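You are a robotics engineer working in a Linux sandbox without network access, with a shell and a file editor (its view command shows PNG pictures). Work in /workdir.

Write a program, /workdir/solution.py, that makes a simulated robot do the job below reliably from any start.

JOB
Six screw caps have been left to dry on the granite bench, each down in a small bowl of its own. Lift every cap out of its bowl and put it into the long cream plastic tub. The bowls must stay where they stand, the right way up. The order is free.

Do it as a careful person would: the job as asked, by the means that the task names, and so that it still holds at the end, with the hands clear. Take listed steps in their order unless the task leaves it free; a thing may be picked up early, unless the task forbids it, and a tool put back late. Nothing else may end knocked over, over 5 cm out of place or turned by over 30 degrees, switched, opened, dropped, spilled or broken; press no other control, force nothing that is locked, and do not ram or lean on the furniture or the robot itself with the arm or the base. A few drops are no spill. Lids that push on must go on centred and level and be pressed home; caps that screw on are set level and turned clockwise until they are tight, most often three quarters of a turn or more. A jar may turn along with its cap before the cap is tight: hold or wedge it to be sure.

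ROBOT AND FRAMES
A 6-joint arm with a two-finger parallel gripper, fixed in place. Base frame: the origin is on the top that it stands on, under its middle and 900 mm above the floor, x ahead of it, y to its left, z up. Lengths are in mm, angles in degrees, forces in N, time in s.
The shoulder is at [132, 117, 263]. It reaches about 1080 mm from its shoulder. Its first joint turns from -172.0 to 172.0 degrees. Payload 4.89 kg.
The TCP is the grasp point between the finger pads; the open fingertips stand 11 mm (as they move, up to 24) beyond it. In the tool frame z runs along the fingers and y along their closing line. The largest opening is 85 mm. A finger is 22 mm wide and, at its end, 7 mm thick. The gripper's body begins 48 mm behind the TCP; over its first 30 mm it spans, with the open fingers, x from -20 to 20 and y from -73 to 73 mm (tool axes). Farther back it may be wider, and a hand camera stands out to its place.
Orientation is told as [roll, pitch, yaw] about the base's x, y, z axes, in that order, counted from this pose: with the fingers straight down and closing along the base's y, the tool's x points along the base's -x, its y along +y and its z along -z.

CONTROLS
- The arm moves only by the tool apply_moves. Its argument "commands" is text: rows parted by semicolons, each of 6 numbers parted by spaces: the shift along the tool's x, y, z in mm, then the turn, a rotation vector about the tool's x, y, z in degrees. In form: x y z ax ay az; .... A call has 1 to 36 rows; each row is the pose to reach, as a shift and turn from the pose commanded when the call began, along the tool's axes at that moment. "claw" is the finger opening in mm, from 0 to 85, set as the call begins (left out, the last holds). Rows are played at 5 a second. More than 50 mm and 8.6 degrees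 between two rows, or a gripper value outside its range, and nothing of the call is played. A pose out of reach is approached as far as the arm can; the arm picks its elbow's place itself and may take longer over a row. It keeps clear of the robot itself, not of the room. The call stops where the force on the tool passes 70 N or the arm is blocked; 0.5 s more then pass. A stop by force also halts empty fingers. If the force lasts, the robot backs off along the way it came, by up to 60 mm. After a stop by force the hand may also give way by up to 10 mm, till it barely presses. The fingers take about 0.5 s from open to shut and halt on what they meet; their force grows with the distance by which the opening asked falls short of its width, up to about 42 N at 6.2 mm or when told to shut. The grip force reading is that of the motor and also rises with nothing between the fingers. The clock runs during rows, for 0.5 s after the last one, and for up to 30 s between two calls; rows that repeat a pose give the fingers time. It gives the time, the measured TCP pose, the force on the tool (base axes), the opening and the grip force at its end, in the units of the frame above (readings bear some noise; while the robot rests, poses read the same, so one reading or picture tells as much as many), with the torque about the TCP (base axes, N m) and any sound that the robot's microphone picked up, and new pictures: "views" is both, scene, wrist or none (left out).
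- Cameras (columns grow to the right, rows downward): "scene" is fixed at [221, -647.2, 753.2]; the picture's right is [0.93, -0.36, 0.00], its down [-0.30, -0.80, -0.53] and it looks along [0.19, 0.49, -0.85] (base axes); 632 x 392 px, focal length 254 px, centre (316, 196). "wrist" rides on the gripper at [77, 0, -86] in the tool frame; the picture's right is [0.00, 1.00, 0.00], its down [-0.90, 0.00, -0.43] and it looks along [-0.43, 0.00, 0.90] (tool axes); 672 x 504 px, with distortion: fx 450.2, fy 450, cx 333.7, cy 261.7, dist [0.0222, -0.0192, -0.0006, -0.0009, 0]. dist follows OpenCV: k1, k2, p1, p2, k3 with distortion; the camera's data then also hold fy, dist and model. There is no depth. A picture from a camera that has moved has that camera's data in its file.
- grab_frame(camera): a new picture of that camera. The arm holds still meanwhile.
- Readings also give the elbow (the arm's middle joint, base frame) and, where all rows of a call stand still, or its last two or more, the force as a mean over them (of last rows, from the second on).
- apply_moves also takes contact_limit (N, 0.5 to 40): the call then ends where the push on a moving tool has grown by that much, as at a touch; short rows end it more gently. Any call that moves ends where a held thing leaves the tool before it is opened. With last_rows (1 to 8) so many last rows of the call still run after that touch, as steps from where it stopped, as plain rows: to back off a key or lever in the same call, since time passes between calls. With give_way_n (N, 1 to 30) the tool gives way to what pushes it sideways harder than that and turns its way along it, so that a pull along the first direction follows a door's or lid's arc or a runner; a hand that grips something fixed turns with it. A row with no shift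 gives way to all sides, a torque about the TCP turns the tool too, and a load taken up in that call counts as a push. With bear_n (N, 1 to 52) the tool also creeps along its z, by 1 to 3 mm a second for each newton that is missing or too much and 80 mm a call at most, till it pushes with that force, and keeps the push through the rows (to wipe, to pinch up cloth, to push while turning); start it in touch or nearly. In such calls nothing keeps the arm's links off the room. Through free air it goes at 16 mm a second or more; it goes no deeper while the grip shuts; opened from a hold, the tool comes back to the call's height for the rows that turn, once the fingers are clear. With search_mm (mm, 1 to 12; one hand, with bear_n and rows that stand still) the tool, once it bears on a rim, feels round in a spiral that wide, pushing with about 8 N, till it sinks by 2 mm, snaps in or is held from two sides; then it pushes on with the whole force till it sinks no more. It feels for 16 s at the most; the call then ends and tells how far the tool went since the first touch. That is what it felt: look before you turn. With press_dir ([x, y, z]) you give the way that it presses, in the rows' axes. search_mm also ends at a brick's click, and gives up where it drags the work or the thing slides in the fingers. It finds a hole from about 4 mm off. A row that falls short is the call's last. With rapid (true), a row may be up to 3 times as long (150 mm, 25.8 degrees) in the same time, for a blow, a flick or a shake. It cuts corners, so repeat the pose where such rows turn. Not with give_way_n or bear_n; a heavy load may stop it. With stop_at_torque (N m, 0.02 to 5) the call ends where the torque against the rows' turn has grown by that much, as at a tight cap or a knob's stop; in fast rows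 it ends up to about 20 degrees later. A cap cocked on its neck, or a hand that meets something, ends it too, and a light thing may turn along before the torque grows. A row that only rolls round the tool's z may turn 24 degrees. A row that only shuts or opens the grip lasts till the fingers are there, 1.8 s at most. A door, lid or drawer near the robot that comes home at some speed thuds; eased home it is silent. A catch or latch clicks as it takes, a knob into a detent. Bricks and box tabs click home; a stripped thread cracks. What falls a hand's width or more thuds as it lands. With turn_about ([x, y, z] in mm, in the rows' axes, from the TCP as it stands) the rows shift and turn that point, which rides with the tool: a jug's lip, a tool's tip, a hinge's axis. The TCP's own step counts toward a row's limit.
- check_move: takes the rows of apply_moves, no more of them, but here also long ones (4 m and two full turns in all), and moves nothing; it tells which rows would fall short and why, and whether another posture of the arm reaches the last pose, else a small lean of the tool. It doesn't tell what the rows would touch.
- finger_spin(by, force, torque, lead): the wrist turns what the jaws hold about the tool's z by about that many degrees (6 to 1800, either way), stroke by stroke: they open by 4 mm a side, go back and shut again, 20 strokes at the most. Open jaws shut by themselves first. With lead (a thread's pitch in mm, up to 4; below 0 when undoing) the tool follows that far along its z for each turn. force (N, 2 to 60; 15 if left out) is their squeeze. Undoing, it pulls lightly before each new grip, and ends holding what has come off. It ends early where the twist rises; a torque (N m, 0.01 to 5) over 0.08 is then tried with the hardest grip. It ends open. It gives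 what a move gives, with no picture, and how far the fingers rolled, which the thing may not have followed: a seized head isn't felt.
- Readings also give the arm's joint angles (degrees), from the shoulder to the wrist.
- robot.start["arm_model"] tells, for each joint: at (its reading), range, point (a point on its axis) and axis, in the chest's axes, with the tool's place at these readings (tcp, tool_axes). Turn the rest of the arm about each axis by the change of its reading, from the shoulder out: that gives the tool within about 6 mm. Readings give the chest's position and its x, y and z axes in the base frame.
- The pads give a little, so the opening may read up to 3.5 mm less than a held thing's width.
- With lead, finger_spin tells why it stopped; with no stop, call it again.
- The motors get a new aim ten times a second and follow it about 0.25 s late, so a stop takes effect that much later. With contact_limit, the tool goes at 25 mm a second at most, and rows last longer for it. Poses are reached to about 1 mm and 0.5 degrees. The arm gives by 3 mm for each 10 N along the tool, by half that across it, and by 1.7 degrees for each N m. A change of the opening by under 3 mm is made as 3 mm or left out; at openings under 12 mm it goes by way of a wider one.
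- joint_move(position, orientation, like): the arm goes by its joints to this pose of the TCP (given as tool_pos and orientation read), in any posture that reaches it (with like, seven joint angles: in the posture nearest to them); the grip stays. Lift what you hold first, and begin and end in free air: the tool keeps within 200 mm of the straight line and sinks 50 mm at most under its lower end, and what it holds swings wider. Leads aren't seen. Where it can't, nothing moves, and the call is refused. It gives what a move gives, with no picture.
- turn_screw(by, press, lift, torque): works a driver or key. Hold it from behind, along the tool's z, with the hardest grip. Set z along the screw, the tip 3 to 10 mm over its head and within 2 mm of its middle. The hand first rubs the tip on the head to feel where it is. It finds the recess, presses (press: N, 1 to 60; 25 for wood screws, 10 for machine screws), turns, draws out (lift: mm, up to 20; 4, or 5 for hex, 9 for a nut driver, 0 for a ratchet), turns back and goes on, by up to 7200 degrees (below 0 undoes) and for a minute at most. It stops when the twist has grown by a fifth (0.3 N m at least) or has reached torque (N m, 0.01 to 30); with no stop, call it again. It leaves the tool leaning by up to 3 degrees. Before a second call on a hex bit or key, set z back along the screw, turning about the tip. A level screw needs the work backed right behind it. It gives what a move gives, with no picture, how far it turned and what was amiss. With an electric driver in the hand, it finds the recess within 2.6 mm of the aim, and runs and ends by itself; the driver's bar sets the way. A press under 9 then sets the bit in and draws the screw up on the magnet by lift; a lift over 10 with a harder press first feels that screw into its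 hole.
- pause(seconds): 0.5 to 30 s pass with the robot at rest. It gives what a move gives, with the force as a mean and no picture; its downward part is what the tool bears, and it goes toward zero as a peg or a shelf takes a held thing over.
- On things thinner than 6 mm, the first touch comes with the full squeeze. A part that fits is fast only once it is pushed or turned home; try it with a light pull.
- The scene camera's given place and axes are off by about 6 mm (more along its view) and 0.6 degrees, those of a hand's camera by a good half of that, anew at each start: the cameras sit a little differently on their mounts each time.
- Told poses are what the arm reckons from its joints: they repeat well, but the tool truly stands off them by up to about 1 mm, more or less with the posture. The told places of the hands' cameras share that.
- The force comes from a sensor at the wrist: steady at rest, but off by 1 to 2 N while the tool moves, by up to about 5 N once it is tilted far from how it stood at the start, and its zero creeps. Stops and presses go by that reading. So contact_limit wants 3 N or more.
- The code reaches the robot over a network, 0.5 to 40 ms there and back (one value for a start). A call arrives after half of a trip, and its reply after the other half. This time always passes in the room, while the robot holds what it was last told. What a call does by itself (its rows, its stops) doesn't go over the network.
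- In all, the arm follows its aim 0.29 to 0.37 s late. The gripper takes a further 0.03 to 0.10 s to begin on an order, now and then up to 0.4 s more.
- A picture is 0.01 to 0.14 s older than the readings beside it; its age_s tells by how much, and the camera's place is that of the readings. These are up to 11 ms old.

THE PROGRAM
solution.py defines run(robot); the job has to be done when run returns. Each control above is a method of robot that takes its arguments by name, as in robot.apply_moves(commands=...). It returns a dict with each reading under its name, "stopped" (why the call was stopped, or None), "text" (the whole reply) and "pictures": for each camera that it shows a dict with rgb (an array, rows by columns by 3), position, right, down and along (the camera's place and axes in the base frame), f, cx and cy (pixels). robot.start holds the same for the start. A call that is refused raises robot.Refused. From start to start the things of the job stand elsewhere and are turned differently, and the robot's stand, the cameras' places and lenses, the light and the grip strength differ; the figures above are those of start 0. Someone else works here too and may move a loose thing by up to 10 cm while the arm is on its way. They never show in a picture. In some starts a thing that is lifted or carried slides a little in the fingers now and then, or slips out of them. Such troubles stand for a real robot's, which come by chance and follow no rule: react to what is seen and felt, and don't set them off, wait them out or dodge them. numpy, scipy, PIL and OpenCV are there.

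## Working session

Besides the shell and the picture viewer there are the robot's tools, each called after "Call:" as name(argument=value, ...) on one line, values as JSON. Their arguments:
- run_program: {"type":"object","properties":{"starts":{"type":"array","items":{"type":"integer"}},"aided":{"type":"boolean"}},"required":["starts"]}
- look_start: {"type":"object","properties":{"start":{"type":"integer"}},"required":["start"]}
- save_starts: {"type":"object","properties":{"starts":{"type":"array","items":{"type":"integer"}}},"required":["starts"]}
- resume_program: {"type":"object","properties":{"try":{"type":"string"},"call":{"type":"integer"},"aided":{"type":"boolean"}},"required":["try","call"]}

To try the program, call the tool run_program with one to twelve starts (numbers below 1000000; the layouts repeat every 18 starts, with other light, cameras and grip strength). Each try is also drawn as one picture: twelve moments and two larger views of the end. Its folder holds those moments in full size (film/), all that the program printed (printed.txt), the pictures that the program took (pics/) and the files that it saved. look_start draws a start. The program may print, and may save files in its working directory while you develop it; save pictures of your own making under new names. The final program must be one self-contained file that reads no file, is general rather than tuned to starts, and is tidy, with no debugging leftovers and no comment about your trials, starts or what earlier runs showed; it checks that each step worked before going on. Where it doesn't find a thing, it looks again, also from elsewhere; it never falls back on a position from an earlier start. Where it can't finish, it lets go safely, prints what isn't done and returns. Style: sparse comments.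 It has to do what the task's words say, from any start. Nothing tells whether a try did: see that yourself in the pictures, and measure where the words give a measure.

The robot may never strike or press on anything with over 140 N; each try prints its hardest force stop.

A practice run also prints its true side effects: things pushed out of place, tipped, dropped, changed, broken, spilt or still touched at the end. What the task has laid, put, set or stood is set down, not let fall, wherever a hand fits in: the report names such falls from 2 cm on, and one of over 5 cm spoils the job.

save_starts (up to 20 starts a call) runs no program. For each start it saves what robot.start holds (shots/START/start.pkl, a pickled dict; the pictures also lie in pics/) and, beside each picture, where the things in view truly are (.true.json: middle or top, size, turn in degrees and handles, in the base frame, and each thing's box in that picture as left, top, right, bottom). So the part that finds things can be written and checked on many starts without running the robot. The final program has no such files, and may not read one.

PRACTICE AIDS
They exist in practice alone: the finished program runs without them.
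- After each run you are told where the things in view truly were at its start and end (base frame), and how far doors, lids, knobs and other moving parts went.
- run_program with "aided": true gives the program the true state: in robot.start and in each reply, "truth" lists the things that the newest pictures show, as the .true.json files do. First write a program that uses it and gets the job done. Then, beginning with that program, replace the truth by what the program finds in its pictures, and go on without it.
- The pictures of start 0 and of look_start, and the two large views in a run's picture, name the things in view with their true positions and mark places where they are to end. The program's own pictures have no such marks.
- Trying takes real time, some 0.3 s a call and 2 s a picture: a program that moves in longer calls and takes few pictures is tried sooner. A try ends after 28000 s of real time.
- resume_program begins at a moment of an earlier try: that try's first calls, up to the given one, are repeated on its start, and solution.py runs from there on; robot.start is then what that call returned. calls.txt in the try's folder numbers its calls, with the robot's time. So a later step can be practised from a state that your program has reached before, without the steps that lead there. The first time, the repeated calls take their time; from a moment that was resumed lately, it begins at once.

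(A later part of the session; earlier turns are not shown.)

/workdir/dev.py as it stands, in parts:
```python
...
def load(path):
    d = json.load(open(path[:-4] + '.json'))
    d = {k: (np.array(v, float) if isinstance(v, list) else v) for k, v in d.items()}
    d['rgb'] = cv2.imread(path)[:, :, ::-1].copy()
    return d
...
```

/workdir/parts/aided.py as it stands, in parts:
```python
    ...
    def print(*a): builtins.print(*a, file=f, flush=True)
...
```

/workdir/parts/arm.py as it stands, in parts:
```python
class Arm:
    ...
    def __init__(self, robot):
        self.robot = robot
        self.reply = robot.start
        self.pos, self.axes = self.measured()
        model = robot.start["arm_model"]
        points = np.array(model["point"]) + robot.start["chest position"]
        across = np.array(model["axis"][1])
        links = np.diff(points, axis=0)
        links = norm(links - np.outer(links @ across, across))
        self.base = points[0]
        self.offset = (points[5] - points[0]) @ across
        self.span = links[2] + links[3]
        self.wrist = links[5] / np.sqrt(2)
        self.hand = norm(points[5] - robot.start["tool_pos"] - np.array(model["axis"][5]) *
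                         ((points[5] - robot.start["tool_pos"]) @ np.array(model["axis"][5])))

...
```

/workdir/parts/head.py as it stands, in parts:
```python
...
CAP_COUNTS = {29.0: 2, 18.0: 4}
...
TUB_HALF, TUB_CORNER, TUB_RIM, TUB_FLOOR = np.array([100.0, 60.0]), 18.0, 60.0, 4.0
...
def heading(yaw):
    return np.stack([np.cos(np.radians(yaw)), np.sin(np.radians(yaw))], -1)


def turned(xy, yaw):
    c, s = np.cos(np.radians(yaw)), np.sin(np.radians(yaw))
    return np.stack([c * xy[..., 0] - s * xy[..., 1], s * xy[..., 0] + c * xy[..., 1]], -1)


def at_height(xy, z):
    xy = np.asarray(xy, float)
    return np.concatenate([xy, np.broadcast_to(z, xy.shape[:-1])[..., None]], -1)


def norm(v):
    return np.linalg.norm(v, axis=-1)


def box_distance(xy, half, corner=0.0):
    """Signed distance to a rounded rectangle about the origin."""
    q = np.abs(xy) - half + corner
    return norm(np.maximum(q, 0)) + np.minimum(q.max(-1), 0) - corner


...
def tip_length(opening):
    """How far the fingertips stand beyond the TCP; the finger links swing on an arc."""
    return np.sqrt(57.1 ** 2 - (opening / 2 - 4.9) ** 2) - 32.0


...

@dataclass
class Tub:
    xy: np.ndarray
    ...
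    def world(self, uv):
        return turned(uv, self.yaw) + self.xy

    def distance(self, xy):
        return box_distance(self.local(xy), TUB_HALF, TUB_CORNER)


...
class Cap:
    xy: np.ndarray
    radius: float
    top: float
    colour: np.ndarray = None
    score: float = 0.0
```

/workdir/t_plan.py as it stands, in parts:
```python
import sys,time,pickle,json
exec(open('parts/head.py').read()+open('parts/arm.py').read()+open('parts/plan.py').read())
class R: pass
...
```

```bash
cd /workdir; grep -c -e LOST -e "fell short" -e "'food tub', 'centre" runs/006*/dbg.txt; cat > parts/vision.py <<'EOF'

def ring(count):
    return heading(np.arange(count) * 360.0 / count)


def plane_grid(centre, half, step):
    ticks = np.arange(-half, half + step, step, dtype=float)
    return np.stack(np.meshgrid(ticks, ticks), -1) + centre


def tub_outline():
    """Evenly spread points on the rim's outer edge, and their outward normals."""
    core = TUB_HALF - TUB_CORNER
    points = ring(160) * (TUB_HALF + 15)
    normals = points - points.clip(-core, core)
    normals /= norm(normals)[:, None]
    return points.clip(-core, core) + TUB_CORNER * normals, normals


def camera_pose(picture, mount):
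    axes = np.array([picture["right"], picture["down"], picture["along"]], float)
    return picture["position"] + mount[:3] @ axes, Rotation.from_rotvec(mount[3:], degrees=True).as_matrix() @ axes


class View:
    """A picture that can be read at points in the room. Colours are (log brightness, red, blue) against the granite."""

    def __init__(self, picture, mount=np.zeros(6), hidden=()):
        self.picture = picture
        self.origin, self.axes = camera_pose(picture, mount)
        self.focal = np.array([picture["f"], picture.get("fy", picture["f"])])
        self.rgb = cv2.GaussianBlur(np.asarray(picture["rgb"], np.float32), (0, 0), 0.7)
        red, green, blue = np.log(cv2.GaussianBlur(self.rgb, (0, 0), 0.7) + 8).transpose(2, 0, 1)
        light = np.log(self.rgb.mean(2) + 20)
        grain = np.abs(light - cv2.medianBlur(np.asarray(40 * light, np.uint8), 9) / 40 - 0.0125)
        grain = cv2.medianBlur(cv2.blur(grain.astype(np.float32), (3, 3)), 5)
        self.colours = np.dstack([np.log(self.rgb.mean(2) + 8), red - green, blue - green])
        speckled = cv2.blur(grain, (15, 15)) * (light > 4.0)
        speckled = speckled >= np.percentile(speckled, 85)
        self.colours -= np.median(self.colours[speckled], 0)
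        self.grain = grain / np.median(grain[speckled])
        self.clear = np.ones(light.shape, np.uint8)
        for solid in hidden:
            cv2.fillConvexPoly(self.clear, cv2.convexHull(self.pixels(solid).astype(np.int32)), 0)
        self.clear = cv2.erode(self.clear, np.ones((15, 15), np.uint8))

    def pixels(self, points):
        q = (points - self.origin) @ self.axes.T
        x, y = (q[..., i] / q[..., 2].clip(10) for i in (0, 1))
        if self.picture.get("dist") is not None:
            k1, k2, p1, p2, k3 = self.picture["dist"]
            r = (x * x + y * y).clip(max=1.5)
            gain = 1 + r * (k1 + r * (k2 + r * k3))
            x, y = x * gain + 2 * p1 * x * y + p2 * (r + 2 * x * x), y * gain + p1 * (r + 2 * y * y) + 2 * p2 * x * y
        return (np.stack([x, y], -1) * self.focal + [self.picture["cx"], self.picture["cy"]]).clip(-5000, 5000)

    def read(self, image, xy, z):
        """The image at a 2-d array of points at height z, and which of them are in sight."""
        at = self.pixels(at_height(xy, z)).astype(np.float32)
        seen = cv2.remap(self.clear, at, None, cv2.INTER_NEAREST) > 0
        return cv2.remap(image, at, None, cv2.INTER_LINEAR, borderMode=cv2.BORDER_REPLICATE), seen

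    def pixel_size(self, xy, z):
        return norm(at_height(xy, z) - self.origin) / self.focal[0]

    def edges(self, points, normals, z, reach, bright_inside=False):
        """Snap an outline to the strongest edges along its normals; sides that face the camera are left out."""
        steps = np.linspace(-reach, reach, 41)
        rgb, seen = self.read(self.rgb, points[:, None] + steps[:, None] * normals[:, None], z)
        change = np.gradient(rgb, axis=1)
        light = change.mean(2)
        tint = norm(change - light[..., None])
        strength = 2 * tint - light if bright_inside else np.hypot(tint, 0.5 * light)
        peak = strength.argmax(1)
        facing = ((points - self.origin[:2]) * normals).sum(1) < -0.08 * (self.origin[2] - z)
        usable = seen.all(1) & ~facing
        return (points + steps[peak, None] * normals)[usable], usable


def colour_gap(a, b):
    d = a - b
    return np.sqrt((0.35 * d[..., 0]) ** 2 + d[..., 1] ** 2 + d[..., 2] ** 2)


def fit_circle(view, xy, radius, z, reaches, bright_inside=False):
    """Centre, radius, edge points and the share of the outline that they confirm; None if too little is in sight."""
    rays, size = ring(90), view.pixel_size(xy, z)
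    for reach in reaches:
        points, _ = view.edges(xy + radius * rays, rays, z, max(reach, 1.5 * size), bright_inside)
        if len(points) < 26:
            return None
        fit = least_squares(lambda v: norm(points - v[:2]) - v[2], [*xy, radius], loss="cauchy", f_scale=0.7 * size)
        xy, radius = fit.x[:2], fit.x[2]
    good = np.abs(fit.fun) < max(0.6, 0.8 * size)
    return xy, radius, points[good], good.mean()


def find_caps(view, centre, half, z):
    """Evenly coloured discs of a cap's size whose tops lie near height z."""
    grid = plane_grid(centre, half, 2.0)
    colours, seen = view.read(view.colours, grid, z)
    middle = cv2.blur(colours, (9, 9))
    even = cv2.blur(colour_gap(colours, middle), (9, 9))
    rows, cols = np.nonzero(seen & (norm(middle[..., 1:]) > 0.17) & (even < 0.06 + 0.12 * norm(middle[..., 1:])))
    guesses = []
    for first in range(0, len(rows), 20000):
        at = rows[first:first + 20000], cols[first:first + 20000]
        xy, colour = grid[at], middle[at]
        margin = 2 + 0.8 * np.median(view.pixel_size(xy, z))
        scale = 0.08 + 0.15 * norm(colour[:, None, 1:])
        for radius in CAP_COUNTS:
            for size in (0.97 * radius, 1.09 * radius):
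                inner, _ = view.read(view.colours, xy[:, None] + (size - margin) * ring(20), z)
                outer, shown = view.read(view.colours, xy[:, None] + (size + margin) * ring(20), z)
                step = (colour_gap(outer, colour[:, None]) - colour_gap(inner, colour[:, None])) / scale
                score = (step.clip(-1, 1) * shown + 0.05 * step.clip(0, 6) * shown).sum(1) / shown.sum(1).clip(15)
                guesses += [(score[i], xy[i], radius, size, colour[i]) for i in np.flatnonzero(score > 0.55)]
    caps, tried = [], []
    for _, xy, radius, size, colour in sorted(guesses, key=lambda g: -g[0]):
        if any(r == radius and norm(xy - p) < 0.7 * r for p, r in tried):
            continue
        tried.append((xy, radius))
        fit = fit_circle(view, xy, size, z, (4.5, 2.5, 2.0))
        if fit and fit[3] > 0.6 and 0.88 < fit[1] / radius < 1.25:
            caps.append(Cap(fit[0], radius, z, colour, fit[3], fit[1], fit[2]))
    return caps


def find_bowl(view, xy):
    """Centre of a pale bowl around the cap at xy, or None."""
    rays = ring(36)
    walls, seen = view.read(view.colours, xy + np.array([42.0, 46.0])[:, None, None] * rays, 42.0)
    if seen.mean() < 0.4 or np.median(norm(walls[seen][:, 1:])) > 0.4:
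        return None
    fits = [fit_circle(view, xy, radius, z, (7, 3, 2.5), True) for radius, z in ((55, 48), (60, 52))]
    fits = [f for f in fits if f and 52 < f[1] < 63 and norm(f[0] - xy) < 20]
    best = max(fits, key=lambda f: f[3], default=None)
    return best if best else None


def tub_guesses(view, centre, half):
    """Likely tubs, best first: smooth and cream within the outline, and not so around it."""
    step = 3.0
    grid = plane_grid(centre, half + 120, step)
    colours = cv2.GaussianBlur(view.colours, (0, 0), 1.0)
    cream = np.exp(-((colours[..., 1] - 0.01) / 0.07) ** 2 - ((colours[..., 2] + 0.17).clip(-0.08 - 9) / 0.13) ** 2)
    tubness = (0.65 * cream + 0.35 * (colours[..., 0] > -0.7)) * np.interp(view.grain, [0.3, 0.9], [1, 0.3])
    inside, seen = view.read(tubness.astype(np.float32), grid, TUB_RIM)
    ground, _ = view.read(tubness.astype(np.float32), grid, 0.0)
    seen = seen.astype(np.float32)
    outside = np.minimum(inside, ground) * seen
    patch = plane_grid(0.0, 132, step)

    def mean(values, band):
        band = band.astype(np.float32) / band.sum()
        return cv2.filter2D(values, -1, band) / cv2.filter2D(seen, -1, band).clip(0.6)

    yaws = np.arange(0, 180, 5.0)
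    scores = []
    for yaw in yaws:
        d = box_distance(turned(patch, -yaw), TUB_HALF, TUB_CORNER)
        scores.append(mean(inside * seen, (d < 0) & (d > -12)) - mean(outside, (d > 0) & (d < 12)))
    scores = np.array(scores)
    best, guesses = scores.max(0) * (np.abs(grid - centre).max(-1) <= half), []
    while len(guesses) < 4 and best.max() > 0.12:
        at = np.unravel_index(best.argmax(), best.shape)
        guesses.append((Tub(grid[at], yaws[scores[:, at[0], at[1]].argmax()]), best.max()))
        best[norm(grid - grid[at]) < 70] = 0
    return guesses


def fit_tub(view, tub):
    """The tub's pose fitted to its rim, or None if the rim isn't there."""
    points, normals = tub_outline()
    for reach in (9, 4, 3):
        edge, usable = view.edges(tub.world(points), turned(normals, tub.yaw), TUB_RIM, reach, True)
        if len(edge) < 45:
            return None
        fit = least_squares(lambda v: Tub(v[:2], v[2]).distance(edge), [*tub.xy, tub.yaw], loss="cauchy", f_scale=0.1 * reach + 0.5)
        tub = Tub(fit.x[:2], fit.x[2])
    good = np.abs(fit.fun) < 1.3
    held_both_ways = (np.abs(normals[usable][good]) > 0.7).sum(0).min()
    return tub, good.mean(), held_both_ways

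EOF
python3 - <<'EOF'
s=open('parts/head.py').read()
s=s.replace("""    score: float = 0.0
""","""    score: float = 0.0
    seen_radius: float = 0.0
    edge: np.ndarray = None
""")
s=s.replace('''@dataclass
class Tub:''','''def hand_solids(opening, holding):
    """Corners of the convex parts that hide the room from the hand camera, in tool axes from between the tips."""
    out = opening / 2
    pad = [(x, y, z) for x in (-12, 12) for y, z in ((out, 0), (out + 8, 0), (out + 15, -18), (out + 15, -38), (out, -38))]
    link = [(x, y, z) for x in (-15, 18) for y, z in ((out + 2, -36), (out + 34, -42), (out + 34, -62), (out / 2, -62))]
    solids = [np.array(part) * [1, side, 1] for part in (pad, link) for side in (-1, 1)]
    if holding:
        rim = (out + 3) * heading(np.arange(0, 360, 20))
        solids.append(np.vstack([at_height(rim, -10.0), at_height(rim, 11.0)]))
    return solids


@dataclass
class Tub:''')
open('parts/head.py','w').write(s)
EOF
cat > t_common.py <<'EOF'
import sys,time,pickle,json,glob,re
exec(open('parts/head.py').read()+open('parts/vision.py').read())
def mkview(e,mount=np.zeros(6)):
    pos,axes=e['pose']; w=e['width']
    held=any(n!='food tub' and abs(t['centre'][2]-pos[2])<35 and norm(np.array(t['centre'])-pos)<40 for n,t in e['known'].items())
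    hid=[pos+(s+[0,0,tip_length(w)])@axes.T for s in hand_solids(w,held)]
    return View(e['pictures']['wrist'],mount,hid),held
def logs(pat='runs/00[56]*'):
    for d in sorted(glob.glob(pat)):
        try: yield d,pickle.load(open(d+'/log.pkl','rb'))
        except FileNotFoundError: pass
EOF
cat > t_scene.py <<'EOF'
from t_common import *
items=[]
for d in sorted(glob.glob('shots/*'),key=lambda s:int(s[6:])):
    items.append((d,pickle.load(open(d+'/start.pkl','rb'))['pictures']['scene'],json.load(open(d+'/pics/000_scene.true.json'))['things']))
for d,L in logs(): items.append((d,L[0]['pictures']['scene'],L[0]['truth']))
for d,p,T in items:
    t0=time.time(); v=View(p); caps=find_caps(v,np.array([450.,0]),800,22.5); t1=time.time()
    tc=[np.array(t['centre'][:2]) for t in T if t['name'].endswith((' cap',' lid')) and 'size' in t]
    tt=[t for t in T if 'tub' in t['name']][0]
    s=''; n=0; sc=[]
    for c in caps:
        b=find_bowl(v,c.xy); e=min(norm(c.xy-x) for x in tc)
        if e<25: n+=1; sc.append('%.1f/%.1f'%(c.score,b[3] if b else 0))
        elif b: s+=' FP%s %.2f b%.2f'%(c.xy.round(),c.score,b[3])
    g=tub_guesses(v,np.array([450.,0]),800)
    print(d[-8:],n,len(caps),' '.join(sc),s,'| tub',' '.join('%d:%.2f'%(norm(t.xy-tt['centre'][:2]),q) for t,q in g[:3]),'%.1f %.1f'%(t1-t0,time.time()-t1))
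EOF
python3 t_scene.py
```

```text
runs/006_start22/dbg.txt:0
runs/006_start24/dbg.txt:0
runs/006_start27/dbg.txt:0
runs/006_start30/dbg.txt:0
runs/006_start33/dbg.txt:0
runs/006_start35/dbg.txt:0
shots/0 12 123 1.0/1.0 1.0/1.0 1.0/0.6 1.0/1.0 0.9/0.9 1.0/0.8 0.9/0.0 0.9/0.0 1.0/0.0 1.0/1.0 1.0/1.0 0.9/0.5  FP[ 158. -497.] 0.64 b0.54 FP[ 413. -730.] 0.73 b0.54 FP[-282. -455.] 0.63 b0.57 FP[ -10. -444.] 0.64 b0.54 FP[-264. -455.] 0.78 b0.58 FP[ 418. -745.] 0.75 b0.69 FP[-121. -146.] 0.73 b0.59 FP[-350.  -15.] 0.62 b0.53 FP[851. 389.] 0.89 b0.52 FP[ -97. -119.] 0.78 b0.62 FP[-154.  -96.] 0.76 b0.65 FP[ -69. -480.] 0.90 b0.59 FP[-124. -141.] 0.76 b0.42 FP[ 349. -326.] 0.63 b0.58 FP[ -74. -491.] 0.89 b0.53 FP[-307. -244.] 0.65 b0.54 FP[-132. -117.] 0.65 b0.55 FP[-257. -287.] 0.78 b0.39 FP[ 165. -466.] 0.75 b0.48 FP[ 935. -753.] 0.69 b0.67 FP[-304. -309.] 0.61 b0.56 FP[ 969. -220.] 0.71 b0.54 FP[ 238. -625.] 0.77 b0.56 FP[ 410. -746.] 0.93 b0.72 FP[708. 664.] 0.89 b0.56 FP[  94. -500.] 0.68 b0.55 FP[ -93. -499.] 0.82 b0.63 FP[ 997. -221.] 0.67 b0.47 FP[-208. -138.] 0.96 b0.68 FP[ 266. -230.] 0.70 b0.53 FP[-305. -246.] 0.83 b0.62 FP[-296. -447.] 0.84 b0.49 FP[1173.  540.] 0.80 b0.68 FP[-307. -461.] 0.73 b0.49 FP[  84. -464.] 0.70 b0.47 FP[-252. -461.] 0.74 b0.63 FP[ 233. -415.] 0.80 b0.41 FP[ -43. -479.] 0.74 b0.59 FP[-79. 249.] 0.81 b0.57 FP[-67. 696.] 0.87 b0.56 FP[  98. -390.] 0.68 b0.59 FP[-235.  -67.] 0.63 b0.55 FP[211. 566.] 0.81 b0.50 FP[1079.  462.] 0.87 b0.49 FP[-212. -103.] 0.65 b0.57 FP[-343. -373.] 0.98 b0.66 FP[ -66. -512.] 0.90 b0.71 FP[ -75. -465.] 0.80 b0.64 FP[179. 789.] 0.74 b0.70 FP[ 117. -393.] 0.68 b0.61 FP[193. 696.] 0.89 b0.60 FP[-50. 783.] 0.85 b0.62 | tub 1241:0.28 1058:0.24 1572:0.23 12.4 3.3
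shots/1 12 177 1.0/1.0 1.0/1.0 1.0/1.0 1.0/1.0 1.0/1.0 0.9/1.0 0.8/1.0 0.8/1.0 1.0/0.6 0.9/1.0 0.7/1.0 0.9/1.0  FP[ 681. -561.] 0.66 b0.60 FP[ 689. -596.] 0.72 b0.77 FP[-127. -394.] 0.66 b0.69 FP[ 361. -312.] 0.91 b0.55 FP[1164. -471.] 0.72 b0.58 FP[ 620. -749.] 0.81 b0.64 FP[ 635. -752.] 0.72 b0.60 FP[ 632. -748.] 0.89 b0.55 FP[ 735. -587.] 0.64 b0.62 FP[1144. -614.] 0.78 b0.64 FP[ 895. -323.] 0.89 b0.50 FP[ 473. -757.] 0.72 b0.58 FP[ 689. -596.] 0.70 b0.75 FP[ 323. -752.] 0.70 b0.44 FP[ 530. -270.] 0.91 b0.63 FP[1019. -378.] 0.81 b0.58 FP[ 262. -195.] 0.75 b0.62 FP[ 870. -750.] 0.89 b0.48 FP[-128. -690.] 0.63 b0.63 FP[ 671. -281.] 0.96 b0.49 FP[1132. -564.] 0.76 b0.54 FP[1065. -316.] 0.79 b0.55 FP[179. -37.] 0.73 b0.63 FP[ 642. -574.] 0.91 b0.60 FP[ 630. -530.] 0.66 b0.66 FP[ 661. -239.] 0.81 b0.81 FP[ -11. -453.] 0.74 b0.55 FP[ 683. -285.] 0.94 b0.57 FP[ 735. -514.] 0.77 b0.52 FP[1060.  146.] 0.67 b0.42 FP[1177. -502.] 0.89 b0.77 FP[1159. -661.] 0.80 b0.66 FP[-142. -263.] 0.64 b0.51 FP[-138. -687.] 0.66 b0.60 FP[1199. -509.] 0.61 b0.71 FP[ 939. -779.] 0.91 b0.45 FP[ 931. -749.] 0.83 b0.40 FP[ 630. -577.] 0.70 b0.62 FP[ 484. -192.] 0.73 b0.74 FP[ 259. -754.] 0.68 b0.62 FP[-158. -340.] 0.77 b0.52 FP[ 741. -529.] 0.74 b0.69 FP[ 258. -786.] 0.64 b0.62 FP[ 747. -585.] 0.66 b0.53 FP[-156. -330.] 0.88 b0.62 FP[834. 370.] 0.76 b0.56 FP[-167. -386.] 0.79 b0.73 FP[ 462. -189.] 0.69 b0.50 FP[1041.  154.] 0.88 b0.58 FP[ 664. -631.] 0.79 b0.62 FP[  15. -288.] 0.71 b0.47 FP[1004.  157.] 0.79 b0.57 FP[ 639. -604.] 0.79 b0.73 FP[183. -50.] 0.82 b0.55 FP[ 365. -356.] 0.85 b0.51 FP[ 255. -187.] 0.69 b0.61 FP[1158. -529.] 0.70 b0.53 FP[-142. -262.] 0.74 b0.67 FP[ 677. -284.] 0.79 b0.47 FP[ 637. -614.] 0.67 b0.81 FP[ 651. -785.] 0.74 b0.62 FP[   8. -277.] 0.62 b0.81 FP[ 269. -741.] 0.70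 b0.60 FP[916. 358.] 0.65 b0.48 FP[ 655. -625.] 0.70 b0.57 FP[ 361. -311.] 0.85 b0.71 FP[ 450. -755.] 0.81 b0.55 FP[1023. -379.] 0.98 b0.58 FP[ 678. -284.] 0.89 b0.47 FP[ 407. -751.] 0.93 b0.52 FP[ -88. -431.] 0.70 b0.57 FP[ 641. -794.] 0.64 b0.70 FP[ 336. -441.] 0.91 b0.61 FP[ 807. -185.] 0.71 b0.67 FP[ 652. -246.] 0.70 b0.57 FP[1024. -380.] 0.79 b0.54 FP[ 251. -150.] 0.65 b0.65 FP[ 358. -312.] 0.94 b0.51 FP[ 375. -396.] 0.94 b0.51 FP[ 731. -531.] 0.83 b0.65 FP[978. 161.] 0.80 b0.55 FP[991. 339.] 0.65 b0.53 FP[-151. -265.] 0.68 b0.71 FP[   1. -276.] 0.83 b0.63 FP[780. 385.] 0.65 b0.61 FP[-127. -389.] 0.64 b0.62 | tub 34:0.31 1206:0.30 1169:0.26 28.7 4.0
shots/2 10 93 1.0/1.0 1.0/0.9 1.0/1.0 1.0/0.9 0.9/0.9 0.9/0.0 1.0/1.0 1.0/0.9 0.6/0.0 1.0/1.0  FP[ 673. -247.] 0.96 b0.64 FP[-125.  624.] 0.70 b0.66 FP[1039. -216.] 0.70 b0.53 FP[-118.  580.] 1.00 b0.56 FP[ 30. 653.] 0.65 b0.75 FP[ 659. -253.] 0.81 b0.72 FP[ 672. -247.] 0.94 b0.62 FP[ 991. -363.] 0.81 b0.59 FP[ 964. -362.] 0.71 b0.57 FP[1025. -356.] 0.96 b0.51 FP[1202.  131.] 0.72 b0.62 FP[ 503. -249.] 0.62 b0.52 FP[152. 653.] 0.62 b0.71 FP[1083. -479.] 0.90 b0.53 FP[1084. -479.] 0.98 b0.59 FP[1029. -198.] 0.88 b0.53 FP[-38. 604.] 0.74 b0.56 FP[ 469. -140.] 0.80 b0.59 FP[1019. -204.] 0.79 b0.57 FP[1227.  139.] 0.67 b0.60 FP[ 886. -209.] 0.69 b0.57 FP[1025. -356.] 0.96 b0.55 FP[1048. -256.] 0.85 b0.67 FP[220. 330.] 0.67 b0.60 FP[500.  13.] 0.77 b0.46 FP[ 64. 371.] 0.81 b0.65 FP[360.  64.] 0.85 b0.86 FP[ 869. -202.] 0.60 b0.71 FP[ 18. 627.] 0.74 b0.49 FP[ 511. -223.] 0.70 b0.60 FP[656. 375.] 0.74 b0.58 FP[1051. -183.] 0.62 b0.67 FP[ 60. 327.] 0.70 b0.52 FP[785. 333.] 0.74 b0.70 FP[ 28. 623.] 0.72 b0.54 FP[1061. -481.] 0.77 b0.47 FP[ 72. 381.] 0.77 b0.54 FP[1084. -479.] 0.98 b0.61 FP[ 491. -134.] 0.64 b0.46 FP[850. 330.] 0.64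 b0.73 FP[1028. -216.] 0.87 b0.55 FP[1025. -356.] 0.85 b0.57 FP[1007. -263.] 0.62 b0.48 FP[963. 332.] 0.79 b0.52 FP[ 985. -482.] 0.81 b0.57 FP[ 838. -190.] 0.75 b0.49 FP[-27. 604.] 0.68 b0.60 FP[ 905. -200.] 0.77 b0.59 FP[311. 636.] 0.80 b0.54 FP[ 956. -486.] 0.68 b0.61 FP[ 980. -357.] 0.83 b0.59 FP[356. 717.] 0.89 b0.68 | tub 1191:0.20 1149:0.20 1051:0.18 7.5 3.2
shots/3 14 78 1.0/1.0 1.0/1.0 1.0/1.0 1.0/1.0 1.0/1.0 1.0/1.0 0.6/1.0 0.9/1.0 0.9/1.0 0.7/0.9 1.0/1.0 1.0/1.0 0.9/1.0 0.7/0.9  FP[ 460. -787.] 0.76 b0.58 FP[ 305. -618.] 0.81 b0.61 FP[ 477. -795.] 0.66 b0.62 FP[1180.  679.] 0.74 b0.45 FP[ 277. -660.] 0.98 b0.76 FP[ 362. -302.] 0.71 b0.53 FP[ 202. -470.] 0.65 b0.56 FP[613. 405.] 0.70 b0.73 FP[671. 352.] 0.70 b0.60 FP[ 444. -744.] 0.63 b0.40 FP[ 305. -618.] 0.85 b0.57 FP[1175. -450.] 0.83 b0.65 FP[ 371. -289.] 0.90 b0.47 FP[ 409. -764.] 0.75 b0.61 FP[722. 297.] 0.67 b0.71 FP[1223.  631.] 0.67 b0.55 FP[ 934. -731.] 0.65 b0.62 FP[1246.  652.] 0.79 b0.60 FP[ 397. -369.] 0.64 b0.56 FP[1188. -448.] 0.79 b0.46 FP[ 379. -284.] 0.79 b0.60 FP[819. 196.] 0.77 b0.65 FP[1197.  669.] 0.76 b0.57 FP[ 926. -717.] 0.72 b0.45 FP[1211. -448.] 0.87 b0.52 FP[1110.  776.] 0.72 b0.72 FP[1174.  703.] 0.74 b0.70 FP[700.  18.] 0.62 b0.57 FP[ 404. -787.] 0.62 b0.54 FP[814. 165.] 0.68 b0.44 FP[ 299. -609.] 0.77 b0.54 FP[ 395. -741.] 0.73 b0.59 FP[ 356. -323.] 0.70 b0.42 FP[887. 223.] 0.83 b0.65 FP[ 271. -658.] 0.69 b0.73 FP[ 993. -806.] 0.77 b0.58 FP[ 425. -362.] 0.65 b0.52 FP[1036.  384.] 0.74 b0.45 FP[1146.  732.] 0.87 b0.64 FP[ 182. -473.] 0.64 b0.58 FP[1215. -454.] 0.81 b0.54 FP[994. 803.] 0.85 b0.72 FP[876. 211.] 0.81 b0.54 FP[738. 588.] 0.77 b0.68 FP[ 964. -301.] 0.70 b0.61 FP[ 312. -620.] 0.86 b0.57 FP[992. 780.] 0.89 b0.72 FP[ 919. -259.] 0.68 b0.63 FP[1117.  466.] 0.62 b0.47 FP[945.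 369.] 0.70 b0.56 | tub 9:0.24 1203:0.22 1513:0.21 6.8 3.1
shots/4 13 168 1.0/1.0 1.0/0.9 1.0/1.0 1.0/0.7 1.0/0.8 1.0/0.8 1.0/0.0 0.8/0.0 0.8/0.7 0.9/0.0 1.0/0.9 0.9/0.8 1.0/0.9  FP[ 267. -589.] 0.88 b0.50 FP[ 415. -741.] 0.84 b0.57 FP[ -64. -175.] 0.83 b0.55 FP[-224.  -82.] 0.75 b0.62 FP[-155.  674.] 0.93 b0.66 FP[ 267. -589.] 0.86 b0.46 FP[-312. -330.] 0.66 b0.59 FP[-288.    5.] 0.98 b0.61 FP[ 143. -424.] 0.88 b0.66 FP[-155.  673.] 0.89 b0.64 FP[ 151. -432.] 0.84 b0.61 FP[  94. -429.] 0.74 b0.53 FP[ 421. -754.] 0.77 b0.57 FP[ 417. -764.] 0.64 b0.54 FP[ 127. -414.] 0.76 b0.57 FP[-154.  668.] 1.00 b0.53 FP[ 117. -416.] 0.72 b0.53 FP[-332.  -32.] 0.85 b0.60 FP[160. 340.] 0.66 b0.56 FP[  50. -448.] 0.72 b0.65 FP[ 245. -635.] 0.79 b0.55 FP[-157. -140.] 0.69 b0.56 FP[  48. -789.] 0.66 b0.60 FP[-299.  -41.] 0.81 b0.54 FP[-125.  -56.] 0.64 b0.67 FP[ 111. -793.] 0.62 b0.50 FP[-145.  705.] 0.94 b0.45 FP[-154.  672.] 0.91 b0.57 FP[ 266. -589.] 0.97 b0.40 FP[ 105. -788.] 0.69 b0.48 FP[  75. -778.] 0.68 b0.54 FP[-115. -110.] 0.62 b0.52 FP[ 276. -594.] 0.81 b0.52 FP[-318.   38.] 0.72 b0.50 FP[-317.   45.] 0.72 b0.48 FP[  27. -456.] 0.82 b0.70 FP[-139. -388.] 0.83 b0.56 FP[159. 367.] 0.74 b0.56 FP[ 373. -329.] 0.61 b0.59 FP[156. 442.] 0.83 b0.60 FP[-155.  673.] 0.91 b0.64 FP[  91. -426.] 0.78 b0.67 FP[161. 318.] 0.68 b0.58 FP[ -51. -462.] 0.61 b0.69 FP[156. 404.] 0.89 b0.60 FP[ 278. -262.] 0.70 b0.49 FP[  73. -422.] 0.78 b0.58 FP[-233. -467.] 0.76 b0.61 FP[ -47. -472.] 0.86 b0.65 FP[-194.  740.] 0.98 b0.64 FP[  64. -433.] 0.69 b0.58 FP[-316. -332.] 0.75 b0.69 FP[175. 337.] 0.68 b0.54 FP[-330. -330.] 0.79 b0.61 FP[ 269. -600.] 0.76 b0.51 FP[ -46. -474.] 0.66 b0.67 FP[-341.   65.] 0.66 b0.50 FP[ -49. -505.] 0.78 b0.73 FP[-302. -425.] 0.69 b0.54 FP[ 116. -397.] 0.66 b0.40 FP[ -18. -441.]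 0.80 b0.63 FP[-311. -390.] 0.74 b0.55 FP[ -62. -483.] 0.88 b0.71 FP[ 145. -319.] 0.96 b0.51 FP[-358. -370.] 0.77 b0.67 FP[ -62. -454.] 0.71 b0.53 FP[143. 334.] 0.87 b0.60 FP[-334.  -34.] 0.85 b0.71 FP[160. 326.] 0.68 b0.50 FP[ -63. -497.] 0.76 b0.64 | tub 1558:0.40 1513:0.33 1497:0.31 15.2 3.6
shots/5 14 73 1.0/1.0 1.0/1.0 1.0/1.0 1.0/0.8 1.0/0.9 1.0/0.9 1.0/1.0 1.0/1.0 0.7/0.9 0.9/0.9 1.0/0.8 0.9/0.8 0.9/0.8 0.9/0.8  FP[1130.  544.] 0.72 b0.70 FP[ 157. -485.] 0.80 b0.64 FP[ 449. -766.] 0.78 b0.47 FP[ 436. -745.] 0.74 b0.48 FP[ 174. -488.] 0.65 b0.55 FP[ 176. -486.] 0.65 b0.42 FP[ 170. -435.] 0.62 b0.60 FP[ 185. -459.] 0.64 b0.52 FP[ 273. -587.] 0.85 b0.66 FP[ 277. -593.] 0.98 b0.64 FP[ 918. -756.] 0.68 b0.44 FP[680. 152.] 0.72 b0.68 FP[1153.  591.] 0.76 b0.57 FP[983. 242.] 0.68 b0.64 FP[ 400. -716.] 0.62 b0.57 FP[ 764. -293.] 0.70 b0.67 FP[ 810. -368.] 0.66 b0.49 FP[ 338. -323.] 0.71 b0.54 FP[ 383. -751.] 0.84 b0.54 FP[ 419. -744.] 0.61 b0.58 FP[817. 337.] 0.74 b0.49 FP[ 838. -394.] 0.69 b0.58 FP[718.  84.] 0.66 b0.54 FP[ 142. -417.] 0.65 b0.65 FP[572. -85.] 0.70 b0.53 FP[ 869. -426.] 0.70 b0.67 FP[ 271. -594.] 0.76 b0.48 FP[ 376. -726.] 0.69 b0.44 FP[763. 143.] 0.68 b0.56 FP[825. 314.] 0.85 b0.53 FP[567. -76.] 0.62 b0.63 FP[ 776. -334.] 0.66 b0.73 FP[ 263. -586.] 0.60 b0.60 FP[ 433. -755.] 0.84 b0.54 FP[ 994. -221.] 0.83 b0.56 FP[699.  83.] 0.62 b0.65 FP[ 358. -268.] 0.82 b0.61 FP[1134.  520.] 0.68 b0.55 FP[ 427. -726.] 0.80 b0.64 | tub 1107:0.33 29:0.28 1354:0.26 5.1 2.8
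shots/6 12 58 1.0/1.0 1.0/1.0 1.0/0.9 1.0/1.0 1.0/0.8 1.0/0.9 0.7/0.5 0.7/0.0 0.8/0.8 0.8/0.9 0.9/0.8 0.8/0.9  FP[ 424. -775.] 0.82 b0.47 FP[ 242. -626.] 0.94 b0.51 FP[ 267. -587.] 0.91 b0.63 FP[ 426. -771.] 0.69 b0.53 FP[ 264. -578.] 0.73 b0.69 FP[ 438. -751.] 0.80 b0.58 FP[ 262. -583.] 0.91 b0.62 FP[ 413. -736.] 0.78 b0.40 FP[ 242. -626.] 0.87 b0.54 FP[ 232. -627.] 0.87 b0.62 FP[ 428. -761.] 0.84 b0.59 FP[ 425. -771.] 0.65 b0.45 FP[ 158. -494.] 0.64 b0.51 FP[1031. -454.] 0.79 b0.69 FP[ 267. -587.] 0.92 b0.64 FP[ 956. -801.] 0.74 b0.52 FP[1267. -444.] 0.81 b0.57 FP[  70. -756.] 0.62 b0.52 FP[ 888. -330.] 0.62 b0.59 FP[ 866. -714.] 0.67 b0.40 FP[1121. -450.] 0.79 b0.67 FP[ 256. -590.] 0.69 b0.60 FP[ 358. -729.] 0.64 b0.49 FP[ 423. -755.] 0.82 b0.44 FP[  93. -786.] 0.65 b0.54 FP[ 967. -805.] 0.68 b0.73 FP[1053. -452.] 0.79 b0.48 FP[ 979. -420.] 0.66 b0.73 FP[  29. -786.] 0.63 b0.41 FP[ 869. -324.] 0.62 b0.57 FP[ 415. -706.] 0.62 b0.67 FP[1131. -438.] 0.83 b0.60 FP[ 391. -312.] 0.66 b0.62 | tub 863:0.30 826:0.26 788:0.26 2.5 2.6
shots/7 12 32 1.0/1.0 1.0/1.0 1.0/0.8 1.0/1.0 1.0/0.9 1.0/0.9 0.8/0.8 0.7/0.8 0.6/0.5 0.8/0.8 0.7/0.9 1.0/0.9  FP[847. 457.] 0.66 b0.47 FP[866. 434.] 0.70 b0.66 FP[787. 515.] 0.62 b0.53 FP[736. 566.] 0.62 b0.79 FP[ 244. -629.] 1.00 b0.54 FP[656. 336.] 0.62 b0.56 FP[ 409. -789.] 0.72 b0.52 FP[752. 243.] 0.62 b0.56 FP[ 414. -769.] 0.63 b0.61 FP[644. 348.] 0.68 b0.47 FP[ 968. -802.] 0.67 b0.48 FP[ 917. -235.] 0.68 b0.55 FP[ 961. -799.] 0.88 b0.56 FP[ 247. -625.] 0.68 b0.59 FP[ 412. -800.] 0.76 b0.58 FP[ 922. -195.] 0.60 b0.63 | tub 5:0.24 996:0.23 1167:0.21 1.7 2.3
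shots/8 7 97 1.0/1.0 1.0/1.0 1.0/1.0 1.0/1.0 1.0/1.0 0.9/1.0 1.0/1.0  FP[ -37. -208.] 0.65 b0.56 FP[  50. -481.] 0.65 b0.50 FP[ 442. -783.] 0.99 b0.46 FP[ 432. -795.] 0.73 b0.70 FP[ 461. -775.] 0.86 b0.53 FP[-229. -481.] 0.76 b0.66 FP[ 191. -465.] 0.81 b0.58 FP[ 307. -621.] 0.83 b0.57 FP[-214. -481.] 0.65 b0.64 FP[ 441. -776.] 0.72 b0.56 FP[ 462. -783.] 0.62 b0.56 FP[ 308. -621.] 0.78 b0.50 FP[ -38. -208.] 0.73 b0.60 FP[ 120. -518.] 0.63 b0.47 FP[ 158. -451.] 0.69 b0.61 FP[ 175. -451.] 0.75 b0.56 FP[-164. -108.] 0.84 b0.63 FP[ 124. -527.] 0.75 b0.61 FP[-290.  -57.] 0.69 b0.90 FP[ 179. -454.] 0.75 b0.55 FP[ -33. -543.] 0.86 b0.58 FP[ 436. -753.] 0.67 b0.40 FP[ 286. -668.] 0.68 b0.61 FP[-164. -124.] 0.85 b0.59 FP[ -53. -506.] 0.90 b0.60 FP[ 214. -496.] 0.63 b0.62 FP[-307.  -74.] 0.62 b0.65 FP[ 295. -670.] 0.79 b0.52 FP[ 989. -786.] 0.76 b0.48 FP[-196.  -84.] 0.87 b0.56 FP[  89. -481.] 0.71 b0.73 FP[ 199. -472.] 0.78 b0.66 FP[ -16. -549.] 0.86 b0.57 FP[-154. -124.] 0.79 b0.53 FP[ -23. -510.] 0.72 b0.63 FP[-132. -100.] 0.73 b0.65 FP[ 213. -498.] 0.69 b0.53 FP[-281.  -59.] 0.75 b0.90 FP[   7. -515.] 0.84 b0.51 FP[ 307. -621.] 0.92 b0.37 FP[ 434. -789.] 0.76 b0.64 FP[-218. -480.] 0.61 b0.56 FP[ 307. -630.] 0.72 b0.51 FP[-217. -263.] 0.65 b0.57 FP[ -33. -543.] 0.88 b0.56 FP[ -20. -504.] 0.78 b0.58 FP[ 199. -462.] 0.64 b0.68 FP[ 306. -617.] 0.85 b0.42 | tub 10:0.24 834:0.18 1051:0.17 4.6 2.6
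shots/9 13 64 1.0/1.0 1.0/1.0 1.0/1.0 1.0/1.0 1.0/0.9 1.0/1.0 0.8/1.0 0.9/1.0 0.9/0.9 1.0/1.0 0.6/1.0 0.9/1.0 0.7/1.0  FP[1183.  700.] 0.72 b0.62 FP[1196.  689.] 0.68 b0.53 FP[ 243. -615.] 0.81 b0.60 FP[1246.  612.] 0.70 b0.53 FP[ 387. -742.] 0.71 b0.56 FP[ 458. -800.] 0.66 b0.57 FP[ 931. -734.] 0.76 b0.55 FP[1111.  787.] 0.70 b0.85 FP[686. 464.] 0.62 b0.60 FP[1118.  764.] 0.62 b0.77 FP[ 402. -734.] 0.71 b0.52 FP[ 952. -745.] 0.66 b0.66 FP[1088.  381.] 0.79 b0.55 FP[1020.  437.] 0.79 b0.66 FP[1007.  805.] 0.77 b0.77 FP[678. 352.] 0.79 b0.67 FP[834. 366.] 0.83 b0.46 FP[ 263. -568.] 0.97 b0.65 FP[ 931. -734.] 0.76 b0.59 FP[1208.  695.] 0.80 b0.51 FP[ 249. -623.] 0.81 b0.50 FP[685. 251.] 0.89 b0.63 FP[1074. -206.] 0.71 b0.59 FP[737. 144.] 0.77 b0.67 FP[847.  32.] 0.62 b0.65 FP[ 966. -752.] 0.66 b0.54 FP[ 377. -278.] 0.82 b0.78 FP[730. 156.] 0.79 b0.69 FP[ 281. -587.] 0.60 b0.53 FP[1100. -214.] 0.84 b0.61 FP[689. 397.] 0.74 b0.65 FP[935. 229.] 0.62 b0.58 FP[946. 197.] 0.72 b0.62 FP[ 461. -788.] 0.67 b0.56 FP[936. 196.] 0.71 b0.56 FP[803. 371.] 0.66 b0.60 FP[841.  49.] 0.65 b0.57 | tub 1206:0.28 1416:0.25 1470:0.23 4.6 2.5
shots/10 15 74 1.0/1.0 1.0/1.0 1.0/1.0 1.0/0.9 1.0/0.7 1.0/0.7 1.0/0.9 0.8/0.7 0.8/0.8 1.0/1.0 0.8/0.6 0.8/0.8 0.7/0.8 0.9/0.7 0.9/0.7  FP[1082.  290.] 0.70 b0.71 FP[922. 428.] 0.72 b0.69 FP[183. 483.] 0.74 b0.56 FP[798. 549.] 0.62 b0.51 FP[ 888. -713.] 0.81 b0.59 FP[1104.  523.] 0.72 b0.47 FP[821. 205.] 0.74 b0.48 FP[ 895. -717.] 0.67 b0.65 FP[ 891. -201.] 0.62 b0.61 FP[1006.  524.] 0.87 b0.74 FP[ 878. -708.] 0.81 b0.64 FP[936. 755.] 0.70 b0.55 FP[ 919. -732.] 0.77 b0.55 FP[ 893. -717.] 0.67 b0.63 FP[939. 351.] 0.70 b0.58 FP[205. 455.] 0.89 b0.75 FP[ 930. -739.] 0.60 b0.55 FP[-101. -116.] 0.61 b0.44 FP[702.  20.] 0.65 b0.55 FP[928. 361.] 0.85 b0.65 FP[1254.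 -450.] 0.83 b0.48 FP[672. -15.] 0.67 b0.65 FP[1224. -451.] 0.81 b0.65 FP[1036.  402.] 0.98 b0.51 FP[1185. -453.] 0.77 b0.60 FP[1198. -452.] 0.83 b0.69 FP[1199. -461.] 0.71 b0.56 FP[818. 161.] 0.64 b0.53 FP[615. 402.] 0.77 b0.62 FP[867. 488.] 0.68 b0.60 | tub 11:0.28 1195:0.23 1645:0.21 6.6 2.8
< truncated lines 18-25 >
...] 0.96 b0.55 FP[1048. -256.] 0.85 b0.67 FP[220. 330.] 0.67 b0.60 FP[500.  13.] 0.77 b0.46 FP[ 64. 371.] 0.81 b0.65 FP[360.  64.] 0.85 b0.86 FP[ 869. -202.] 0.60 b0.71 FP[ 18. 627.] 0.74 b0.49 FP[ 511. -223.] 0.70 b0.60 FP[656. 375.] 0.74 b0.58 FP[1051. -183.] 0.62 b0.67 FP[ 60. 327.] 0.70 b0.52 FP[785. 333.] 0.74 b0.70 FP[ 28. 623.] 0.72 b0.54 FP[1061. -481.] 0.77 b0.47 FP[ 72. 381.] 0.77 b0.54 FP[1084. -479.] 0.98 b0.61 FP[ 491. -134.] 0.64 b0.46 FP[850. 330.] 0.64 b0.73 FP[1028. -216.] 0.87 b0.55 FP[1025. -356.] 0.85 b0.57 FP[1007. -263.] 0.62 b0.48 FP[963. 332.] 0.79 b0.52 FP[ 985. -482.] 0.81 b0.57 FP[ 838. -190.] 0.75 b0.49 FP[-27. 604.] 0.68 b0.60 FP[ 905. -200.] 0.77 b0.59 FP[311. 636.] 0.80 b0.54 FP[ 956. -486.] 0.68 b0.61 FP[ 980. -357.] 0.83 b0.59 FP[356. 717.] 0.89 b0.68 | tub 1191:0.20 1149:0.20 1051:0.18 7.0 3.0
5_start3 14 78 1.0/1.0 1.0/1.0 1.0/1.0 1.0/1.0 1.0/1.0 1.0/1.0 0.6/1.0 0.9/1.0 0.9/1.0 0.7/0.9 1.0/1.0 1.0/1.0 0.9/1.0 0.7/0.9  FP[ 460. -787.] 0.76 b0.58 FP[ 305. -618.] 0.81 b0.61 FP[ 477. -795.] 0.66 b0.62 FP[1180.  679.] 0.74 b0.45 FP[ 277. -660.] 0.98 b0.76 FP[ 362. -302.] 0.71 b0.53 FP[ 202. -470.] 0.65 b0.56 FP[613. 405.] 0.70 b0.73 FP[671. 352.] 0.70 b0.60 FP[ 444. -744.] 0.63 b0.40 FP[ 305. -618.] 0.85 b0.57 FP[1175. -450.] 0.83 b0.65 FP[ 371. -289.] 0.90 b0.47 FP[ 409. -764.] 0.75 b0.61 FP[722. 297.] 0.67 b0.71 FP[1223.  631.] 0.67 b0.55 FP[ 934. -731.] 0.65 b0.62 FP[1246.  652.] 0.79 b0.60 FP[ 397. -369.] 0.64 b0.56 FP[1188.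 -448.] 0.79 b0.46 FP[ 379. -284.] 0.79 b0.60 FP[819. 196.] 0.77 b0.65 FP[1197.  669.] 0.76 b0.57 FP[ 926. -717.] 0.72 b0.45 FP[1211. -448.] 0.87 b0.52 FP[1110.  776.] 0.72 b0.72 FP[1174.  703.] 0.74 b0.70 FP[700.  18.] 0.62 b0.57 FP[ 404. -787.] 0.62 b0.54 FP[814. 165.] 0.68 b0.44 FP[ 299. -609.] 0.77 b0.54 FP[ 395. -741.] 0.73 b0.59 FP[ 356. -323.] 0.70 b0.42 FP[887. 223.] 0.83 b0.65 FP[ 271. -658.] 0.69 b0.73 FP[ 993. -806.] 0.77 b0.58 FP[ 425. -362.] 0.65 b0.52 FP[1036.  384.] 0.74 b0.45 FP[1146.  732.] 0.87 b0.64 FP[ 182. -473.] 0.64 b0.58 FP[1215. -454.] 0.81 b0.54 FP[994. 803.] 0.85 b0.72 FP[876. 211.] 0.81 b0.54 FP[738. 588.] 0.77 b0.68 FP[ 964. -301.] 0.70 b0.61 FP[ 312. -620.] 0.86 b0.57 FP[992. 780.] 0.89 b0.72 FP[ 919. -259.] 0.68 b0.63 FP[1117.  466.] 0.62 b0.47 FP[945. 369.] 0.70 b0.56 | tub 9:0.24 1203:0.22 1513:0.21 6.5 3.0
5_start5 14 73 1.0/1.0 1.0/1.0 1.0/1.0 1.0/0.8 1.0/0.9 1.0/0.9 1.0/1.0 1.0/1.0 0.7/0.9 0.9/0.9 1.0/0.8 0.9/0.8 0.9/0.8 0.9/0.8  FP[1130.  544.] 0.72 b0.70 FP[ 157. -485.] 0.80 b0.64 FP[ 449. -766.] 0.78 b0.47 FP[ 436. -745.] 0.74 b0.48 FP[ 174. -488.] 0.65 b0.55 FP[ 176. -486.] 0.65 b0.42 FP[ 170. -435.] 0.62 b0.60 FP[ 185. -459.] 0.64 b0.52 FP[ 273. -587.] 0.85 b0.66 FP[ 277. -593.] 0.98 b0.64 FP[ 918. -756.] 0.68 b0.44 FP[680. 152.] 0.72 b0.68 FP[1153.  591.] 0.76 b0.57 FP[983. 242.] 0.68 b0.64 FP[ 400. -716.] 0.62 b0.57 FP[ 764. -293.] 0.70 b0.67 FP[ 810. -368.] 0.66 b0.49 FP[ 338. -323.] 0.71 b0.54 FP[ 383. -751.] 0.84 b0.54 FP[ 419. -744.] 0.61 b0.58 FP[817. 337.] 0.74 b0.49 FP[ 838. -394.] 0.69 b0.58 FP[718.  84.] 0.66 b0.54 FP[ 142. -417.] 0.65 b0.65 FP[572. -85.] 0.70 b0.53 FP[ 869. -426.] 0.70 b0.67 FP[ 271. -594.] 0.76 b0.48 FP[ 376. -726.] 0.69 b0.44 FP[763. 143.] 0.68 b0.56 FP[825. 314.] 0.85 b0.53 FP[567. -76.] 0.62 b0.63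 FP[ 776. -334.] 0.66 b0.73 FP[ 263. -586.] 0.60 b0.60 FP[ 433. -755.] 0.84 b0.54 FP[ 994. -221.] 0.83 b0.56 FP[699.  83.] 0.62 b0.65 FP[ 358. -268.] 0.82 b0.61 FP[1134.  520.] 0.68 b0.55 FP[ 427. -726.] 0.80 b0.64 | tub 1107:0.33 29:0.28 1354:0.26 4.9 2.8
5_start8 7 97 1.0/1.0 1.0/1.0 1.0/1.0 1.0/1.0 1.0/1.0 0.9/1.0 1.0/1.0  FP[ -37. -208.] 0.65 b0.56 FP[  50. -481.] 0.65 b0.50 FP[ 442. -783.] 0.99 b0.46 FP[ 432. -795.] 0.73 b0.70 FP[ 461. -775.] 0.86 b0.53 FP[-229. -481.] 0.76 b0.66 FP[ 191. -465.] 0.81 b0.58 FP[ 307. -621.] 0.83 b0.57 FP[-214. -481.] 0.65 b0.64 FP[ 441. -776.] 0.72 b0.56 FP[ 462. -783.] 0.62 b0.56 FP[ 308. -621.] 0.78 b0.50 FP[ -38. -208.] 0.73 b0.60 FP[ 120. -518.] 0.63 b0.47 FP[ 158. -451.] 0.69 b0.61 FP[ 175. -451.] 0.75 b0.56 FP[-164. -108.] 0.84 b0.63 FP[ 124. -527.] 0.75 b0.61 FP[-290.  -57.] 0.69 b0.90 FP[ 179. -454.] 0.75 b0.55 FP[ -33. -543.] 0.86 b0.58 FP[ 436. -753.] 0.67 b0.40 FP[ 286. -668.] 0.68 b0.61 FP[-164. -124.] 0.85 b0.59 FP[ -53. -506.] 0.90 b0.60 FP[ 214. -496.] 0.63 b0.62 FP[-307.  -74.] 0.62 b0.65 FP[ 295. -670.] 0.79 b0.52 FP[ 989. -786.] 0.76 b0.48 FP[-196.  -84.] 0.87 b0.56 FP[  89. -481.] 0.71 b0.73 FP[ 199. -472.] 0.78 b0.66 FP[ -16. -549.] 0.86 b0.57 FP[-154. -124.] 0.79 b0.53 FP[ -23. -510.] 0.72 b0.63 FP[-132. -100.] 0.73 b0.65 FP[ 213. -498.] 0.69 b0.53 FP[-281.  -59.] 0.75 b0.90 FP[   7. -515.] 0.84 b0.51 FP[ 307. -621.] 0.92 b0.37 FP[ 434. -789.] 0.76 b0.64 FP[-218. -480.] 0.61 b0.56 FP[ 307. -630.] 0.72 b0.51 FP[-217. -263.] 0.65 b0.57 FP[ -33. -543.] 0.88 b0.56 FP[ -20. -504.] 0.78 b0.58 FP[ 199. -462.] 0.64 b0.68 FP[ 306. -617.] 0.85 b0.42 | tub 10:0.24 834:0.18 1051:0.17 4.9 2.8
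_start22 10 72 1.0/1.0 1.0/1.0 1.0/1.0 1.0/1.0 0.9/1.0 1.0/1.0 0.9/1.0 0.7/1.0 0.8/1.0 0.9/1.0  FP[ 394. -745.] 0.62 b0.61 FP[   5. -443.] 0.80 b0.61 FP[ 246. -626.] 0.96 b0.51 FP[ 377. -761.] 0.78 b0.57 FP[176. 141.] 0.77 b0.54 FP[ 407. -738.] 0.65 b0.47 FP[158. 345.] 0.75 b0.58 FP[ 410. -757.] 0.65 b0.64 FP[-171. -390.] 0.71 b0.51 FP[ 379. -744.] 0.65 b0.64 FP[178. 230.] 0.62 b0.53 FP[166. 321.] 0.79 b0.57 FP[ 395. -719.] 0.63 b0.57 FP[176. 254.] 0.73 b0.55 FP[175. 279.] 0.75 b0.57 FP[ 162. -444.] 0.61 b0.56 FP[-88. 310.] 0.70 b0.60 FP[173. 195.] 0.83 b0.61 FP[171. 316.] 0.79 b0.67 FP[174. 294.] 0.90 b0.67 FP[ 107. -784.] 0.69 b0.68 FP[829.  88.] 0.77 b0.51 FP[ 391. -761.] 0.84 b0.60 FP[ 239. -628.] 0.75 b0.54 FP[ -54. -514.] 0.80 b0.62 FP[  52. -475.] 0.63 b0.60 FP[ -49. -473.] 0.70 b0.66 FP[173. 124.] 0.67 b0.54 FP[ -77. -471.] 0.92 b0.66 FP[822.  94.] 0.67 b0.59 FP[ -72. -483.] 0.92 b0.63 | tub 949:0.29 5:0.25 902:0.22 3.3 2.6
_start24 13 167 1.0/1.0 1.0/1.0 1.0/0.0 1.0/1.0 1.0/0.8 1.0/0.8 0.8/0.8 0.8/0.4 0.9/0.8 1.0/1.0 1.0/0.8 0.7/0.8 0.9/1.0  FP[-345. -300.] 0.88 b0.49 FP[ 393. -759.] 0.74 b0.60 FP[751. 425.] 0.79 b0.50 FP[ 416. -746.] 0.73 b0.58 FP[ 427. -746.] 0.70 b0.53 FP[ 110. -505.] 0.65 b0.49 FP[-320.  -24.] 0.62 b0.57 FP[ 387. -743.] 0.71 b0.53 FP[-117. -105.] 0.79 b0.64 FP[ 140. -417.] 0.71 b0.44 FP[  72. -472.] 0.76 b0.59 FP[377. 720.] 0.64 b0.65 FP[ 119. -408.] 0.73 b0.53 FP[ 110. -412.] 0.65 b0.60 FP[ 403. -721.] 0.79 b0.40 FP[ 146. -423.] 0.87 b0.53 FP[ 399. -752.] 0.68 b0.53 FP[  73. -462.] 0.72 b0.65 FP[-333. -240.] 0.88 b0.63 FP[-249. -301.] 0.65 b0.51 FP[  57. -437.] 0.61 b0.64 FP[ 168. -441.] 0.65 b0.41 FP[-144.  -72.] 0.73 b0.67 FP[-345. -301.] 0.81 b0.61 FP[378. 721.] 0.64 b0.54 FP[-200.  -78.] 0.65 b0.67 FP[ -66. -492.] 0.84 b0.65 FP[   1. -801.]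 0.82 b0.60 FP[-156. -387.] 0.61 b0.58 FP[ 280. -589.] 0.77 b0.47 FP[  91. -389.] 0.76 b0.58 FP[ -82. -506.] 0.92 b0.50 FP[279. 524.] 0.87 b0.57 FP[ 153. -324.] 0.84 b0.51 FP[307. 780.] 0.87 b0.56 FP[829.  30.] 0.60 b0.64 FP[457. 517.] 0.81 b0.56 FP[ 181. -486.] 0.63 b0.59 FP[552. 593.] 0.77 b0.56 FP[-211. -276.] 0.77 b0.56 FP[342. 803.] 0.72 b0.64 FP[ -50. -476.] 0.74 b0.63 FP[ 269. -591.] 0.71 b0.54 FP[-315.   39.] 0.83 b0.57 FP[-353.    2.] 0.79 b0.67 FP[-329.   52.] 0.72 b0.53 FP[424. 540.] 0.87 b0.69 FP[-88. 465.] 0.98 b0.60 FP[-254. -455.] 0.67 b0.66 FP[ 470. -777.] 0.73 b0.55 FP[261. 787.] 0.94 b0.57 FP[  21. -449.] 0.72 b0.70 FP[-150.  -67.] 0.75 b0.65 FP[ 328. -309.] 0.83 b0.58 FP[-155.  292.] 0.70 b0.71 FP[419. 600.] 0.74 b0.52 FP[-212. -276.] 0.90 b0.56 FP[-347.   68.] 0.83 b0.62 FP[454. 546.] 0.83 b0.75 FP[ 375. -324.] 0.65 b0.64 | tub 27:0.31 1519:0.22 1577:0.22 17.8 3.4
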